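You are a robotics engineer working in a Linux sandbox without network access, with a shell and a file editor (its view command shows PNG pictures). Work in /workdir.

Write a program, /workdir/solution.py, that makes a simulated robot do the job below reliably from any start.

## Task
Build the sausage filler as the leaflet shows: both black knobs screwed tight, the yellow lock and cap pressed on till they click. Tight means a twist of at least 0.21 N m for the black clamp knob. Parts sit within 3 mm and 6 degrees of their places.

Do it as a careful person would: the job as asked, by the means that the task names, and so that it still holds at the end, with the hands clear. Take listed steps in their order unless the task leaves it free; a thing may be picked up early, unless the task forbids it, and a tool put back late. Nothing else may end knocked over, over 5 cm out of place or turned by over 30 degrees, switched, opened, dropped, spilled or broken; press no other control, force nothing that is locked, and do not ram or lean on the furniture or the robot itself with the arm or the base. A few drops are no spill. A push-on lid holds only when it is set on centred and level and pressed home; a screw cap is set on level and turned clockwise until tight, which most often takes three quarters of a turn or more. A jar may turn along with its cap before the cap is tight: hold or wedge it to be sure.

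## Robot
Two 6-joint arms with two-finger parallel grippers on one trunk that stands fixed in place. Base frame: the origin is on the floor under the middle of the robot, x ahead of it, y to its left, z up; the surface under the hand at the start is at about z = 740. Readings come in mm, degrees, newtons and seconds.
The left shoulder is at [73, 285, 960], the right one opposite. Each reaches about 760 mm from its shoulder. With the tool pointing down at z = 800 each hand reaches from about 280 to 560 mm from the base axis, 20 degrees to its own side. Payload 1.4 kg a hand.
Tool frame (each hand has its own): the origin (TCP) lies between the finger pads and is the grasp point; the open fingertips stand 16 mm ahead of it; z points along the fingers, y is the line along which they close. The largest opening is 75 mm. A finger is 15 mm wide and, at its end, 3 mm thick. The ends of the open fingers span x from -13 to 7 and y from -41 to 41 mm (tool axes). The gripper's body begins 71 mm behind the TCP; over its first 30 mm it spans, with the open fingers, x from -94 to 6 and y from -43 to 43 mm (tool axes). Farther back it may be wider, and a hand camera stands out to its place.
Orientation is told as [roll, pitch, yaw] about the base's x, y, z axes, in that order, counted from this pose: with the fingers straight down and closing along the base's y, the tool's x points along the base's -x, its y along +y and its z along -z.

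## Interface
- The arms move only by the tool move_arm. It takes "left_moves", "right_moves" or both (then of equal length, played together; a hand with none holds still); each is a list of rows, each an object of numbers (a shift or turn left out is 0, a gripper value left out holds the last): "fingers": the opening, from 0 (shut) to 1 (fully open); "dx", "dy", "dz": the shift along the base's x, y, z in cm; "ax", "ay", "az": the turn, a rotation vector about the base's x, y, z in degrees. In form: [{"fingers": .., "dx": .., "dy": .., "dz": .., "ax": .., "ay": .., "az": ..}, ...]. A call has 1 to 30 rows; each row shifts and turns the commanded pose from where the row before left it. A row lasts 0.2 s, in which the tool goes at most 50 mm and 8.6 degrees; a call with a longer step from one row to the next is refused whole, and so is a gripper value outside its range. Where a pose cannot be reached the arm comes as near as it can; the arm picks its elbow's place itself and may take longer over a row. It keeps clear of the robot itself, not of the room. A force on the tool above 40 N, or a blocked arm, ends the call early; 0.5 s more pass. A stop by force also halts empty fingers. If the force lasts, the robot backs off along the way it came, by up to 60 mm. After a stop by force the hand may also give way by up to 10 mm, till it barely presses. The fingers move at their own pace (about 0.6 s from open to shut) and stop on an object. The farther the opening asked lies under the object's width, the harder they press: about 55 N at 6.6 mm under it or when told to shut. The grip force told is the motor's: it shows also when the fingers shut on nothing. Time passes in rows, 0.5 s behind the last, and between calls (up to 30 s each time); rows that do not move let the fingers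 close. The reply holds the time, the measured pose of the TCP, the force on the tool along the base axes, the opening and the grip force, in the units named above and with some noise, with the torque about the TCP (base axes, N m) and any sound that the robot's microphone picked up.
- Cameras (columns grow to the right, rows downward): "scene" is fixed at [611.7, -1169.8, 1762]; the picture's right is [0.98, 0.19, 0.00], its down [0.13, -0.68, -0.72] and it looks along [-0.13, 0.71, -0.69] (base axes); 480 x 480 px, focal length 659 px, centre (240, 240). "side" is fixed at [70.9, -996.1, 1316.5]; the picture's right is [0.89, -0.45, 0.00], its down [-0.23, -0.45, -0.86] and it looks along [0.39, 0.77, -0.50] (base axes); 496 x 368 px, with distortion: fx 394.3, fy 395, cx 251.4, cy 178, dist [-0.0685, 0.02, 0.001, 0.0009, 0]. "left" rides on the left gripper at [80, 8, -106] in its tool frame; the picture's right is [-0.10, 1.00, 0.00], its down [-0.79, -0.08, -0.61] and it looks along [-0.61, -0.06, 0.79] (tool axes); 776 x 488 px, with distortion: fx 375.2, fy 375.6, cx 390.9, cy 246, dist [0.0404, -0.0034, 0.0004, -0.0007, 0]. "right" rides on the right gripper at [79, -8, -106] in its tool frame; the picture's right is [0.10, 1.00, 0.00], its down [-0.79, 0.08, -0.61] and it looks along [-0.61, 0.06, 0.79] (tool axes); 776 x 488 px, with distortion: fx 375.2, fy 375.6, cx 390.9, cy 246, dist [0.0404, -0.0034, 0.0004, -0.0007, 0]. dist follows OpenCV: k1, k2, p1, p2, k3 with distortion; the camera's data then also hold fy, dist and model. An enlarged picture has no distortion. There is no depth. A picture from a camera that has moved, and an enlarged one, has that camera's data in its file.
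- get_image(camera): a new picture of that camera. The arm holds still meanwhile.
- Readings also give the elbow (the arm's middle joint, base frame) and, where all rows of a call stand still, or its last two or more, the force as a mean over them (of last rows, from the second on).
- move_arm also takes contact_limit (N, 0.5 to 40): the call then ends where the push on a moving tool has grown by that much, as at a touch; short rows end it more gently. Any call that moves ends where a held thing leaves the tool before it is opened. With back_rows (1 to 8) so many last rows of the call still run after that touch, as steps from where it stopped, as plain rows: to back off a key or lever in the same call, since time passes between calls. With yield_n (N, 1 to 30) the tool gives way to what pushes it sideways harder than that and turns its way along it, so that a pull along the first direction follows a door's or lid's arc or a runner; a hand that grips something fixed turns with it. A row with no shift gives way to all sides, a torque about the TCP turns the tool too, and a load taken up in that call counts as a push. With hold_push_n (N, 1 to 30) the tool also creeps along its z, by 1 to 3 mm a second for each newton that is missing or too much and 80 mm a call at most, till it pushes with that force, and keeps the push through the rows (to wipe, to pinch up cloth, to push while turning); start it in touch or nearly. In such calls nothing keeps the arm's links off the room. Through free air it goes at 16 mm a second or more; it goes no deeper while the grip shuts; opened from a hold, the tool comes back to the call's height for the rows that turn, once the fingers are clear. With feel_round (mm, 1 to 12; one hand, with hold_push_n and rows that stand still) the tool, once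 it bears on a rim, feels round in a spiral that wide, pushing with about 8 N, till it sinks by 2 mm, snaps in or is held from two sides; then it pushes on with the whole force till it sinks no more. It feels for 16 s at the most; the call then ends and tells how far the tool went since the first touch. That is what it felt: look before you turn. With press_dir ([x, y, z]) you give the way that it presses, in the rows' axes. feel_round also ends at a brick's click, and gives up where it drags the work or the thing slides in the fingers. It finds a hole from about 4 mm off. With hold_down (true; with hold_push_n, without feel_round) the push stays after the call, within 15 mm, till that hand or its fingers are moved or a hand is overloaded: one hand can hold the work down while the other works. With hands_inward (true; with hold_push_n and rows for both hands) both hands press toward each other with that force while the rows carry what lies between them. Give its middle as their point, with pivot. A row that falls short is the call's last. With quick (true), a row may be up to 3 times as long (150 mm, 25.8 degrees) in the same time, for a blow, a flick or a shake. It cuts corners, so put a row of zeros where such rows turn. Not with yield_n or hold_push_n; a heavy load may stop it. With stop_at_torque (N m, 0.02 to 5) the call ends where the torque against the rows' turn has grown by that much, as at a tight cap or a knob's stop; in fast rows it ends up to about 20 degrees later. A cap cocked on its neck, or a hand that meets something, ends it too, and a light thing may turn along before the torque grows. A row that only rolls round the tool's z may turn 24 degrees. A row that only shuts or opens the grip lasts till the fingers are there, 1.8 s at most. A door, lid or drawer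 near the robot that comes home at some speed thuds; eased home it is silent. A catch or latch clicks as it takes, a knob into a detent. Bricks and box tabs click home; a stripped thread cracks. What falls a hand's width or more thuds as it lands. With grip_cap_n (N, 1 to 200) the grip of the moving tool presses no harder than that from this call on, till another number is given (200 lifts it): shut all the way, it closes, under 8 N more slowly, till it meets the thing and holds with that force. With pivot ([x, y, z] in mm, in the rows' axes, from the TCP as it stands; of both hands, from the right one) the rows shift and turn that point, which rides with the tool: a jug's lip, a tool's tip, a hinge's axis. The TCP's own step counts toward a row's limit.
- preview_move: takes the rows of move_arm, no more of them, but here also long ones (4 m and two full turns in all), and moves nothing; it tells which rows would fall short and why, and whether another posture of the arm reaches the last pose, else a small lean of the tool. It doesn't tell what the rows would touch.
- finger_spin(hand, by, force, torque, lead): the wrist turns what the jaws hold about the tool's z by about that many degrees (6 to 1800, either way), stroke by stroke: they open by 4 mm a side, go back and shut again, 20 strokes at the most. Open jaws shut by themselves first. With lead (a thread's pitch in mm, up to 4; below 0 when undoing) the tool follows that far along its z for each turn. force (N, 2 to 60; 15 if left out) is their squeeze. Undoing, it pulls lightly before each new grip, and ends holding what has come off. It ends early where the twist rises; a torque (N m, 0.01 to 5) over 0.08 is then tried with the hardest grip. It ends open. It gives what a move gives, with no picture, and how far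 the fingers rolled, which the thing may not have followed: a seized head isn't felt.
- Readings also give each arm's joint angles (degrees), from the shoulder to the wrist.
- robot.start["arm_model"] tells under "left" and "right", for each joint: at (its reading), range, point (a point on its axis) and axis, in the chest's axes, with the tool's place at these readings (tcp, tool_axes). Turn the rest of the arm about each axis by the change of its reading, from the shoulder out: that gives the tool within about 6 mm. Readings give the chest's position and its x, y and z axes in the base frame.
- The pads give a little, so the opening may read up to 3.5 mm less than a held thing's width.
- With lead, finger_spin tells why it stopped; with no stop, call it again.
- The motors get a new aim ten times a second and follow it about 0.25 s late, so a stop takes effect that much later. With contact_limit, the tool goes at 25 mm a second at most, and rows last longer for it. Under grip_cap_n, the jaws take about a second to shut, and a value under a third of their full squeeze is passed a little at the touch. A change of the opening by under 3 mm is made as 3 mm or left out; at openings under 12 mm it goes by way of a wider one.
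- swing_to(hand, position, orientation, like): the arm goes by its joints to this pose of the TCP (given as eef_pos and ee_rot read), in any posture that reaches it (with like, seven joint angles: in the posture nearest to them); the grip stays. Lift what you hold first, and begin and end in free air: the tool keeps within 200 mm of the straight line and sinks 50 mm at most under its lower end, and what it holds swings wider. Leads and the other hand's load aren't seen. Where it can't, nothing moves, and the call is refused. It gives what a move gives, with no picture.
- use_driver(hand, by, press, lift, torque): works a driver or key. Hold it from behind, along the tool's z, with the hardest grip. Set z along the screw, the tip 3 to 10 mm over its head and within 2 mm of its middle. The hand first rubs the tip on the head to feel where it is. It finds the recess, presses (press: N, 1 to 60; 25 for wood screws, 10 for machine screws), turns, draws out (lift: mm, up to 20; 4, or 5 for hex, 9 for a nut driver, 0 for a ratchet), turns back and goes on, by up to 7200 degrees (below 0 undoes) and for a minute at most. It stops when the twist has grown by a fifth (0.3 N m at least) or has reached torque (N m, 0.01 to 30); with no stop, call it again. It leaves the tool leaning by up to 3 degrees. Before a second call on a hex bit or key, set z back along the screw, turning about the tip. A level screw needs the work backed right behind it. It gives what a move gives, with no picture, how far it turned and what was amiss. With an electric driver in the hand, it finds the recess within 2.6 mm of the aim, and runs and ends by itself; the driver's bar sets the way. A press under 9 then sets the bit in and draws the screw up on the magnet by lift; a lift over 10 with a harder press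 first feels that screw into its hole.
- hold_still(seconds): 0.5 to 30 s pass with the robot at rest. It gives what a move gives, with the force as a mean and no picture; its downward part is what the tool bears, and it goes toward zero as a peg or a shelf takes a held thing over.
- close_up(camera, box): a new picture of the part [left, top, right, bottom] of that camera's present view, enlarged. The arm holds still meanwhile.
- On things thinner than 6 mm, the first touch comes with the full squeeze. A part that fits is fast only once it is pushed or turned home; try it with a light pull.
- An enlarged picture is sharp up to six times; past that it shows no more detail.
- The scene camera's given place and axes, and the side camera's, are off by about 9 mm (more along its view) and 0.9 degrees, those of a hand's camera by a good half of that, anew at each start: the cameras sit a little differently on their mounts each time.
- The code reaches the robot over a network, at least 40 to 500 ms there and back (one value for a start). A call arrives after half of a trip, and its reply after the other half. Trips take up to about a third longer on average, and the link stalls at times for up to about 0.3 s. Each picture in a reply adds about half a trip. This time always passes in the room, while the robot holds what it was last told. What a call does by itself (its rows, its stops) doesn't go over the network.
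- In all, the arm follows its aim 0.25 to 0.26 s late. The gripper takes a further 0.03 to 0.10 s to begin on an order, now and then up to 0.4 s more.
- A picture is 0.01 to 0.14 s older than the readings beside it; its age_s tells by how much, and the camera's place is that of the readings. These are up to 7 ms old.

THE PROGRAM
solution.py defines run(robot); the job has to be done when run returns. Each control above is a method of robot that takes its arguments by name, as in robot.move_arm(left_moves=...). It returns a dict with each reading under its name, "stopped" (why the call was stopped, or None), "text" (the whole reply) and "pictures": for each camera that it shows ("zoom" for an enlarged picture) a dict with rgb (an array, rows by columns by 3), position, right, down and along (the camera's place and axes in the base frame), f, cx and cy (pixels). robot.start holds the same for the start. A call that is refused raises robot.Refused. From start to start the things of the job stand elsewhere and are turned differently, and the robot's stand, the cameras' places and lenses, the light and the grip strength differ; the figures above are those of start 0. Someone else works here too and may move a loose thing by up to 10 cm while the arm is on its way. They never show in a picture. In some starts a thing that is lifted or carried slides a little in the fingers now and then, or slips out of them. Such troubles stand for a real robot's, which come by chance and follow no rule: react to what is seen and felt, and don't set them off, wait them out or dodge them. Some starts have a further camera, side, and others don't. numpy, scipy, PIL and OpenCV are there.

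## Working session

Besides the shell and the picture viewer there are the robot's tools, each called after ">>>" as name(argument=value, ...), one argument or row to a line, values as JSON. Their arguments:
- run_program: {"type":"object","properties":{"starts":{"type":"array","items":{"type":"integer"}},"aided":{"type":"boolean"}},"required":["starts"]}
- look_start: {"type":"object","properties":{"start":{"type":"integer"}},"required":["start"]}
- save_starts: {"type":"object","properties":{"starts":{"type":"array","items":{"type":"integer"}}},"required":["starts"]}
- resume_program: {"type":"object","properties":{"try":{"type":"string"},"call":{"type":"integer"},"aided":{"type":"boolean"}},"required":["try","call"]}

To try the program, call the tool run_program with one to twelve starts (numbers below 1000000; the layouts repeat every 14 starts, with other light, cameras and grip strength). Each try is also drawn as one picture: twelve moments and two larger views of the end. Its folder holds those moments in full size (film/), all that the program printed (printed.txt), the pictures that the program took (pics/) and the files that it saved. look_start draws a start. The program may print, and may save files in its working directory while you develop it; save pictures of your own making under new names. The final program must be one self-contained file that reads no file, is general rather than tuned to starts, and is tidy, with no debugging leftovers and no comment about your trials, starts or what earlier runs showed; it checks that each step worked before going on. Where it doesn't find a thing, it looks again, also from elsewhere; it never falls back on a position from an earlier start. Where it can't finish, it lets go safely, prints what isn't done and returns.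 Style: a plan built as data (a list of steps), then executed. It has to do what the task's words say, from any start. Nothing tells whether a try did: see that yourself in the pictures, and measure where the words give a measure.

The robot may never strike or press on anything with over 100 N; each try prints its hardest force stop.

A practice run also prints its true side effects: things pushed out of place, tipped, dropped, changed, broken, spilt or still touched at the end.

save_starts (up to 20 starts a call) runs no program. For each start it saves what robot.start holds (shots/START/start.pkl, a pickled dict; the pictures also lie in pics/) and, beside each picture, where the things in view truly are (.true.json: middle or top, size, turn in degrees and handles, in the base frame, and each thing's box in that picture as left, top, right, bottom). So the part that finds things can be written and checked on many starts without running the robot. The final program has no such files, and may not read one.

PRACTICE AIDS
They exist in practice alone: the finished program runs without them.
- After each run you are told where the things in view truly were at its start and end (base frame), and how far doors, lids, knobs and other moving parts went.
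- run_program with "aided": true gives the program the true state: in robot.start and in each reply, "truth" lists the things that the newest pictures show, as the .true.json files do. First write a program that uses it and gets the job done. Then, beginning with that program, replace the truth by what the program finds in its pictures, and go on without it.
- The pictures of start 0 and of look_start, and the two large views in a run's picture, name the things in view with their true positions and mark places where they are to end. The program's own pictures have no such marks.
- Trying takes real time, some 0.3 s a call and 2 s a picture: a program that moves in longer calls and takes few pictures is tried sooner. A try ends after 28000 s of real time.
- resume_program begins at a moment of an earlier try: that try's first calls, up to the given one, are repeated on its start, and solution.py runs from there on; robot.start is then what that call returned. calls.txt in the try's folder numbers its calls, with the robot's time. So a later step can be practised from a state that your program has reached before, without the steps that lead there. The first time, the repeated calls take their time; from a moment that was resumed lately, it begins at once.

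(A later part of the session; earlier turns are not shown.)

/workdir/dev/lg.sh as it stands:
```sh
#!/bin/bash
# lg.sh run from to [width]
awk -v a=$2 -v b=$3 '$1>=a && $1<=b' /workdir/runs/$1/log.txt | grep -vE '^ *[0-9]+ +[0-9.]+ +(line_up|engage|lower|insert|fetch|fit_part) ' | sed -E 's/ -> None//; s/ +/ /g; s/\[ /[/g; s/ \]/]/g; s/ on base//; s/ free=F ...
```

>>> resume_program(
  try="033_start10",
  call=183,
  aided=true,
)

```text
start 10: the program ran to its end; ended at 788 s after 122 calls; force stops 0; side effects: wf nozzle is still touched; picture: runs/035_start10/film.png
truly, at the start (base frame, mm): sausage filler base middle [514.0, -11.0, 841.0], turned 89.0 degrees; filling nozzle middle [671.0, 83.0, 753.0], turned -144.0 degrees; blue sealing ring middle [436.0, 406.0, 756.0], turned -106.0 degrees; filler barrel middle [551.0, 248.0, 795.0], turned -100.0 degrees; piston middle [756.0, 229.0, 829.0], turned 97.0 degrees; red bridge middle [636.0, -253.0, 761.0], turned -92.0 degrees; nylon washer middle [535.0, -156.0, 742.0], turned 67.0 degrees; nylon washer middle [427.0, -284.0, 742.0], turned -111.0 degrees; hand wheel middle [610.0, -418.0, 747.0], turned -68.0 degrees; yellow nozzle lock middle [560.0, 158.0, 746.0], turned 146.0 degrees; black clamp knob middle [326.0, -80.0, 748.0], turned -132.0 degrees; black clamp knob middle [391.0, -19.0, 748.0], turned 70.0 degrees; yellow spindle cap middle [387.0, 41.0, 748.0], turned 173.0 degrees; washer rest middle [390.0, -190.0, 747.0], turned -90.0 degrees; nozzle rest middle [430.0, 170.0, 748.0], turned -90.0 degrees; lock rest middle [390.0, 260.0, 746.0], turned -90.0 degrees
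truly, at the end (base frame, mm): sausage filler base middle [384.0, -1.0, 841.0], turned 166.0 degrees; filling nozzle middle [413.0, 91.0, 827.0], turned 166.0 degrees; blue sealing ring middle [436.0, 406.0, 756.0], turned -106.0 degrees; filler barrel middle [551.0, 248.0, 795.0], turned -100.0 degrees; piston middle [756.0, 229.0, 829.0], turned 97.0 degrees; red bridge middle [636.0, -253.0, 761.0], turned -92.0 degrees; nylon washer middle [535.0, -156.0, 742.0], turned 67.0 degrees; nylon washer middle [427.0, -284.0, 742.0], turned -111.0 degrees; hand wheel middle [610.0, -418.0, 747.0], turned -68.0 degrees; yellow nozzle lock middle [306.0, 376.0, 746.0], turned -106.0 degrees; black clamp knob middle [319.0, -153.0, 748.0], turned -151.0 degrees; black clamp knob middle [375.0, -418.0, 748.0], turned -4.0 degrees; yellow spindle cap middle [305.0, 230.0, 748.0], turned -175.0 degrees; nozzle rest middle [430.0, 170.0, 748.0], turned -90.0 degrees; lock rest middle [390.0, 260.0, 746.0], turned -90.0 degrees; washer rest middle [390.0, -190.0, 747.0], turned -90.0 degrees
calls 305 clock 788 cpu 13
```

```bash
cd /workdir && ls && bash dev/lg.sh 035_start10 183 400 | cut -c1-220 | head -120
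```

```text
__pycache__
build.sh
dev
mont.py
pics
runs
shots
solution.py
src
start0
truth.py
 184 525.4 glide left [402 82.7 830.1] 4 -> True miss [-0.3 -1.2 1.8 -0.3 -0.2 0.1] F [-2 -1 3]
 185 527.2 settle left [403.3 82.1 829.5] [-23.9 0.1 26.3] 2.00 5 True miss [0.5 -0.2 1 -0.1 -0.7 0.1] F [-2 -0 3]
 187 527.2 sight_held left 4 <<run_path>.View object at 0x7f7cadf26ba0> -> True sup 0.79/85 open 18.7 err [0 -0.5 -0.5] tilt 90.9
 189 527.2 compare left nozzle [0 -56.5 78] -> True sup 0.85/1124 0.82/392 true [-0.1 -99.8 82] relerr [0.3 0.3 0.2] base [-0.2 0.6 0.4 -0.2] tilt 91.1/1 yaw -0.9/-1
 189 527.2 sidle left [0 -56.5 34] 44 1
 190 535.9 glide left [399 87.8 830.4] 4 -> True miss [-0.2 -0.6 0.1 -0 0 -0.1] F [-6 2 0]
 190 535.9 settle left [399 87.8 830.4] [-25.6 -0.3 24.2] 1.00 miss [-0.2 -0.6 0.1 -0 0 -0.1] F [-6 2 0]
 191 538.9 glide left [399 87.7 821.4] 2 force=[0 -0 -0.5] -> True miss [-1 0.4 -1.9 0.3 -0.2 -0.4] F [-0 1 5]
 192 541.5 dip miss [-0.5 0.2 -0.8 0.6 -0.4 -0.4] dq [0.46, 0.13, 0.16, -0.61, -0.19, 0.63] F [0 5 6]
 192 541.5 glide left [398.1 84 821.4] 2 force=[-0.5 -1.9 -1] -> True miss [-0.5 0.2 -0.8 0.6 -0.4 -0.4] F [0 5 6]
 193 544.9 glide left [407.8 81.6 819.4] 2 force=[1.6 -1.9 -1] -> True miss [1.9 -0.6 -0.6 -0.3 -0.2 0.1] F [-8 6 2]
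 195 555.4 glide left [403.3 83.7 814.2] 2 force=[0 -0 -0.5] -> True miss [1.2 -0.5 2.7 -0.2 -0.7 -0.4] F [5 -2 -2]
 195 555.4 =sidle offset [1.1 -0.3 31.3 -0 -0.7 0.4]
 197 555.4 sight_held left 4 <<run_path>.View object at 0x7f7cadeb3e30> -> True sup 0.81/84 open 18.7 err [-0.7 -0.8 0.3] tilt 90.7
 199 555.4 compare left nozzle [0 -56.5 78] -> True sup 0.86/1027 0.80/347 true [1.4 -101.5 65] relerr [-0.3 0.3 0.8] base [-1.4 0.1 0.4 -0.3] tilt 90.4/0 yaw 0.5/0
 201 563.8 glide left [402.4 83.5 828] 4 -> True miss [-1.2 1.3 0.8 0.3 0.3 -0.4] F [1 1 3]
 201 563.8 settle left [403.7 82.9 827.4] [-25.8 -0.3 24.1] 2.00 5 True miss [0 0.7 0.2 0 -0.2 -0.4] F [1 1 3]
 203 563.8 sight_held left 4 <<run_path>.View object at 0x7f7cadef3f20> -> True sup 0.78/84 open 18.7 err [-0.9 -1.5 -0.2] tilt 90.9
 205 563.8 compare left nozzle [0 -56.5 78] -> True sup 0.85/1097 0.79/396 true [-0.8 -101 80] relerr [0.1 0.5 0.8] base [-1.3 -0.6 0.5 -0.4] tilt 90.5/1 yaw 0.2/0
 205 563.8 sidle left [0 -56.5 34] 44 -1
 206 572.1 glide left [408.4 84.1 830.1] 4 -> True miss [-1.4 -0.4 -0 -0.2 0.2 -0.1] F [7 -2 -2]
 207 573.8 settle left [408.4 84.1 830.1] [-25.9 -0.6 24.1] 1.00 miss [0.5 -0.2 0 -0.1 0.1 -0.1] F [6 -2 -3]
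 208 576.8 glide left [408.4 84.1 821.1] 2 force=[0 -0 -0.5] -> True miss [-0.4 1.1 -1.1 0.4 0.1 0.3] F [-0 1 4]
 209 579.4 dip miss [-0.7 -0.6 -1.1 0.3 0.3 -0.2] dq [0.52, -0.12, 0.32, -0.77, 0.62, 0.88] F [2 9 8]
 209 579.4 glide left [407.5 80.4 821.1] 2 force=[-0.5 -1.9 -1] -> True miss [-0.7 -0.6 -1.1 0.3 0.3 -0.2] F [2 9 8]
 210 582.6 glide left [397.8 82.9 819.1] 2 force=[-2.3 -1 -1] -> True miss [-3 -0 -1.6 -0.2 1.3 -0.7] F [7 2 0]
 212 592.7 glide left [402.7 82.6 814.3] 2 force=[0 -0 -0.5] -> True miss [-3.5 0.2 -8.4 1 1 0.1] F [-8 3 7]
 212 592.7 =sidle offset [-3.5 -0.6 42.8 0.7 1.2 -0.1]
 214 592.7 sight_held left 4 <<run_path>.View object at 0x7f7cab5a4290> -> True sup 0.80/86 open 18.7 err [-0.7 -1.4 -1] tilt 92.2
 216 592.7 compare left nozzle [0 -56.5 78] -> True sup 0.85/1058 0.80/394 true [-4.7 -102 76] relerr [0.4 0.6 0.9] base [-1.7 -0.4 -0.4 -0.4] tilt 91.8/3 yaw -0.2/0
 218 601.7 glide left [402.2 82.7 827.6] 4 -> True miss [2.1 -0.3 0.9 0.1 -0.2 -0.3] F [-6 4 0]
 221 607.5 settle left [403.5 82.1 827.1] [-26 -0.5 23.8] 2.00 5 True miss [-1.1 1.2 -1 0.3 -0.1 -0.3] F [-2 2 0]
 223 607.5 sight_held left 4 <<run_path>.View object at 0x7f7cab5ab610> -> True sup 0.78/86 open 18.7 err [-1.2 -0.8 0.7] tilt 91.1
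 225 607.5 compare left nozzle [0 -56.5 78] -> True sup 0.86/1123 0.78/398 true [-2.2 -99.3 81] relerr [0.5 0.7 0.6] base [-1.1 0.1 0.7 -0.3] tilt 90.8/1 yaw -0.1/0
 225 607.5 sidle left [0 -56.5 34] 44 1
 226 617 glide left [398.6 87.2 830.7] 4 -> True miss [1.3 0 0 0 0.4 0.2] F [-7 0 1]
 231 626.2 settle left [398.6 87.2 830.7] [-26.1 -0.8 23.6] 1.00 miss [0.6 0.2 -0.5 0.7 -0.1 0.2] F [-5 0 1]
 232 629.1 glide left [398.6 87.1 821.7] 2 force=[0 -0 -0.5] -> True miss [1.9 -1.6 -1.9 0.1 -0.2 -0.4] F [-2 2 6]
 233 631.7 dip miss [2.5 0.3 -1.9 -0.4 -0.2 -0.3] dq [1.07, 0.15, -0.34, -0.16, 0.65, 0.97] F [-7 7 5]
 233 631.7 glide left [397.7 83.4 821.8] 2 force=[-0.5 -1.9 -1] -> True miss [2.5 0.3 -1.9 -0.4 -0.2 -0.3] F [-7 7 5]
 234 635.3 glide left [407.4 81 819.8] 2 force=[1.6 -2 -1] -> True miss [1.8 -0.4 0.6 -0 -0.3 0.4] F [-9 4 2]
 236 646 glide left [402.9 83.1 814.7] 2 force=[0 -0 -0.5] -> True miss [2.1 0.8 2.5 -0.5 0.4 -0.2] F [5 -1 -2]
 236 646 =sidle offset [1.7 1.2 31.2 -0.6 0.2 0.2]
 238 646 sight_held left 4 <<run_path>.View object at 0x7f7cad9b3850> -> True sup 0.80/86 open 18.7 err [-1.7 -1.8 0.1] tilt 90.2
 240 646 compare left nozzle [0 -56.5 78] -> True sup 0.85/1019 0.79/353 true [1.4 -101.5 66] relerr [-0 0.4 0.5] base [-2.2 -0.8 0.5 -0.4] tilt 89.9/1 yaw 0.4/1
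 242 655.2 glide left [402.2 82.2 828.4] 4 -> True miss [0.7 0.6 0.3 -0 0.2 -0.2] F [-7 2 0]
 245 660.4 settle left [403.4 81.5 827.9] [-26.1 -0.8 23.4] 2.00 5 True miss [-1.7 0.8 -1.2 0 0.3 -0.3] F [-4 1 0]
 247 660.4 sight_held left 4 <<run_path>.View object at 0x7f7cad9b2a50> -> True sup 0.79/85 open 18.7 err [-0.3 0.5 0.5] tilt 90.6
 249 660.4 compare left nozzle [0 -56.5 78] -> True sup 0.85/1132 0.81/405 true [-2.5 -98.4 82] relerr [-0 -0.3 0.7] base [-0.7 0.5 0.4 -0.3] tilt 90.3/0 yaw 0.2/0
 249 660.4 sidle left [0 -56.5 34] 44 -1
 250 668.5 glide left [409 84.9 830.2] 4 -> True miss [1.8 -0.9 1.1 -0.1 0.3 -0.1] F [5 -3 -3]
 252 672.1 settle left [409 84.9 830.2] [-26.1 -0.6 23.5] 1.00 miss [-0.9 0.2 -0.5 0.2 1 -0] F [4 -3 -3]
 253 675 glide left [409 84.9 821.2] 2 force=[-0 -0 -0.5] -> True miss [-0.9 2.2 -1.5 0.9 0.3 0.4] F [-6 1 3]
 254 677.8 dip miss [-0.3 1.2 -2 -0.2 0.3 0.6] dq [0.95, -0.03, -0.53, 0.9, 1.3, 0.25] F [-3 8 7]
 254 677.8 glide left [408 81.2 821.2] 2 force=[-0.5 -1.9 -1] -> True miss [-0.3 1.2 -2 -0.2 0.3 0.6] F [-3 8 7]
 255 681.4 glide left [398.4 83.7 819.2] 2 force=[-2.3 -1 -1] -> True miss [-2.7 2.2 -2.5 -0.5 1.4 0.1] F [9 2 1]
 257 691.2 glide left [403.3 83.4 814.4] 2 force=[-0 -0 -0.5] -> True miss [-4.3 1.4 -8.7 1.5 1 0.2] F [-8 4 6]
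 257 691.2 =sidle offset [-4.6 0.5 43.4 1.2 1.4 -0.2]
 259 691.2 sight_held left 4 <<run_path>.View object at 0x7f7cad9b3550> -> True sup 0.78/87 open 18.7 err [-2.1 -0.8 -1.1] tilt 92.5
 261 691.2 compare left nozzle [0 -56.5 78] -> True sup 0.85/1062 0.80/402 true [-5.9 -101.3 77] relerr [0.6 0.4 -0] base [-1.4 -0.4 -0.6 -0.4] tilt 92.3/2 yaw -0.4/0
 263 699.7 glide left [402.9 82.6 827.8] 4 -> True miss [0.9 -1.6 2.1 0.1 -0.3 -0] F [-7 3 -0]
 265 703.5 settle left [404.1 81.9 827.2] [-26.4 -0.9 23.2] 2.00 5 True miss [-1.1 0.8 -0.3 0.4 0 -0] F [1 -1 -4]
 267 703.5 sight_held left 4 <<run_path>.View object at 0x7f7cc33851d0> -> True sup 0.77/86 open 18.7 err [-0.6 -0.7 0.2] tilt 91.1
 269 703.5 compare left nozzle [0 -56.5 78] -> True sup 0.86/1105 0.78/408 true [-2.2 -99.3 81] relerr [-0.5 0.4 0.3] base [-1.1 -0.1 0.6 -0.2] tilt 90.8/0 yaw 0.1/0
 269 703.5 sidle left [0 -56.5 34] 44 1
 270 712.5 glide left [398.4 87 830.9] 4 -> True miss [1.5 -1.1 1.2 0.1 -0.1 0.3] F [-8 2 0]
 276 723 settle left [398.4 87 830.9] [-26.3 -0.4 23.2] 1.00 miss [-2 0.9 1 0.6 0.4 0.3] F [-4 0 -1]
 277 725.9 glide left [398.4 86.9 821.9] 2 force=[-0 -0 -0.5] -> True miss [0.2 -0.3 -1.7 0.3 -0 -0.2] F [-1 2 6]
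 278 728.5 dip miss [-0.3 -0.1 -1.2 -0.2 0.1 -0.3] dq [0.78, 0.2, -0.3, -0.26, 0.65, 0.87] F [-5 7 6]
 278 728.5 glide left [397.5 83.2 822] 2 force=[-0.5 -1.9 -1] -> True miss [-0.3 -0.1 -1.2 -0.2 0.1 -0.3] F [-5 7 6]
 279 732 glide left [407.2 80.8 820] 2 force=[1.6 -2 -1] -> True miss [1.7 -0.5 1.2 -0.2 0.1 0.3] F [-8 5 2]
 281 742.2 glide left [402.6 82.9 814.8] 2 force=[-0 -0 -0.5] -> True miss [0.4 -0.6 3.2 -0.5 -0.1 -0.1] F [6 -1 -2]
 281 742.2 =sidle offset [0.5 -0.6 30.6 -0.4 -0.3 0.1]
 283 742.2 sight_held left 4 <<run_path>.View object at 0x7f7cad9b2fd0> -> True sup 0.81/87 open 18.7 err [-1.1 -0.8 0] tilt 90.7
 285 742.2 compare left nozzle [0 -56.5 78] -> True sup 0.86/1006 0.80/348 true [0.4 -101.8 65] relerr [0.5 0.7 0.5] base [-1 0.4 0.5 -0.3] tilt 90.4/1 yaw 0.0/0
 287 750.8 glide left [403.1 83.3 828.7] 4 -> True miss [1.1 0.2 2 0.2 -0.1 0.3] F [-6 2 1]
 289 754.3 settle left [404.3 82.6 828.1] [-26.4 -0.7 22.8] 2.00 5 True miss [-1.8 -0.2 -0.3 -0.3 0.4 0] F [2 -1 -4]
 291 754.3 sight_held left 4 <<run_path>.View object at 0x7f7cc33851d0> -> True sup 0.76/86 open 18.7 err [-0.1 0.2 -0.3] tilt 90.4
 293 754.3 compare left nozzle [0 -56.5 78] -> True sup 0.87/1081 0.80/407 true [-3.7 -101.8 82] relerr [0.6 -0.1 0.2] base [-0.5 0.2 0.2 -0.2] tilt 90.0/1 yaw 0.1/0
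 293 754.3 sidle left [0 -56.5 34] 44 -1
 294 762.6 glide left [408.8 84.5 830.2] 4 -> True miss [0.6 -2.8 2.2 -0.3 -0.3 -0.5] F [6 -1 -3]
 295 764.6 settle left [408.8 84.5 830.2] [-26.3 -0.4 22.8] 1.00 miss [-0.2 -0.2 0.7 0.4 0.2 -0.3] F [5 -3 -1]
 296 767.5 glide left [408.8 84.5 821.2] 2 force=[0 -0 -0.5] -> True miss [1.2 2.7 -1.4 0.2 0.4 0.3] F [-0 2 7]
 297 769.5 dip miss [1.6 1.7 -2.3 -0.9 0.6 0.4] dq [0.99, -0.09, -0.45, 0.69, 1.39, 0.41] F [-5 8 6]
 297 769.5 glide left [407.8 80.8 821.2] 2 force=[-0.5 -1.9 -1] -> True miss [1.6 1.7 -2.3 -0.9 0.6 0.4] F [-5 8 6]
 298 772.9 glide left [398.1 83.2 819.2] 2 force=[-2.3 -1 -1] -> True miss [-1.7 1.4 -2.2 -0.1 1 -0.2] F [6 -0 2]
 300 782.6 glide left [403.1 83 814.5] 2 force=[0 -0 -0.5] -> True miss [-3.3 2.8 -8.9 0.9 0.7 0.1] F [-8 5 7]
 300 782.6 =sidle offset [-3.9 2 43.3 0.7 0.9 -0.1]
 302 782.6 sight_held left 4 <<run_path>.View object at 0x7f7cad9b3dd0> -> True sup 0.78/88 open 18.7 err [-1.3 -1.9 -0.8] tilt 92.1
 304 782.6 compare left nozzle [0 -56.5 78] -> True sup 0.86/1049 0.80/410 true [-4.9 -101 77] relerr [-0.1 0.2 0.3] base [-2.2 -1.1 -0.7 -0.4] tilt 91.8/1 yaw 0.1/0
```

```bash
cd /workdir && wc -l src/*
```

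```text
    93 src/a_geometry.py
   171 src/b_shapes.py
   241 src/c_parts.py
   242 src/d_vision.py
   229 src/e_arm.py
    95 src/f_calibration.py
    82 src/i_rig.py
   108 src/j_survey.py
   251 src/k_scene.py
   405 src/l_planning.py
   593 src/m_skills.py
    53 src/n_plan.py
  2563 total
```

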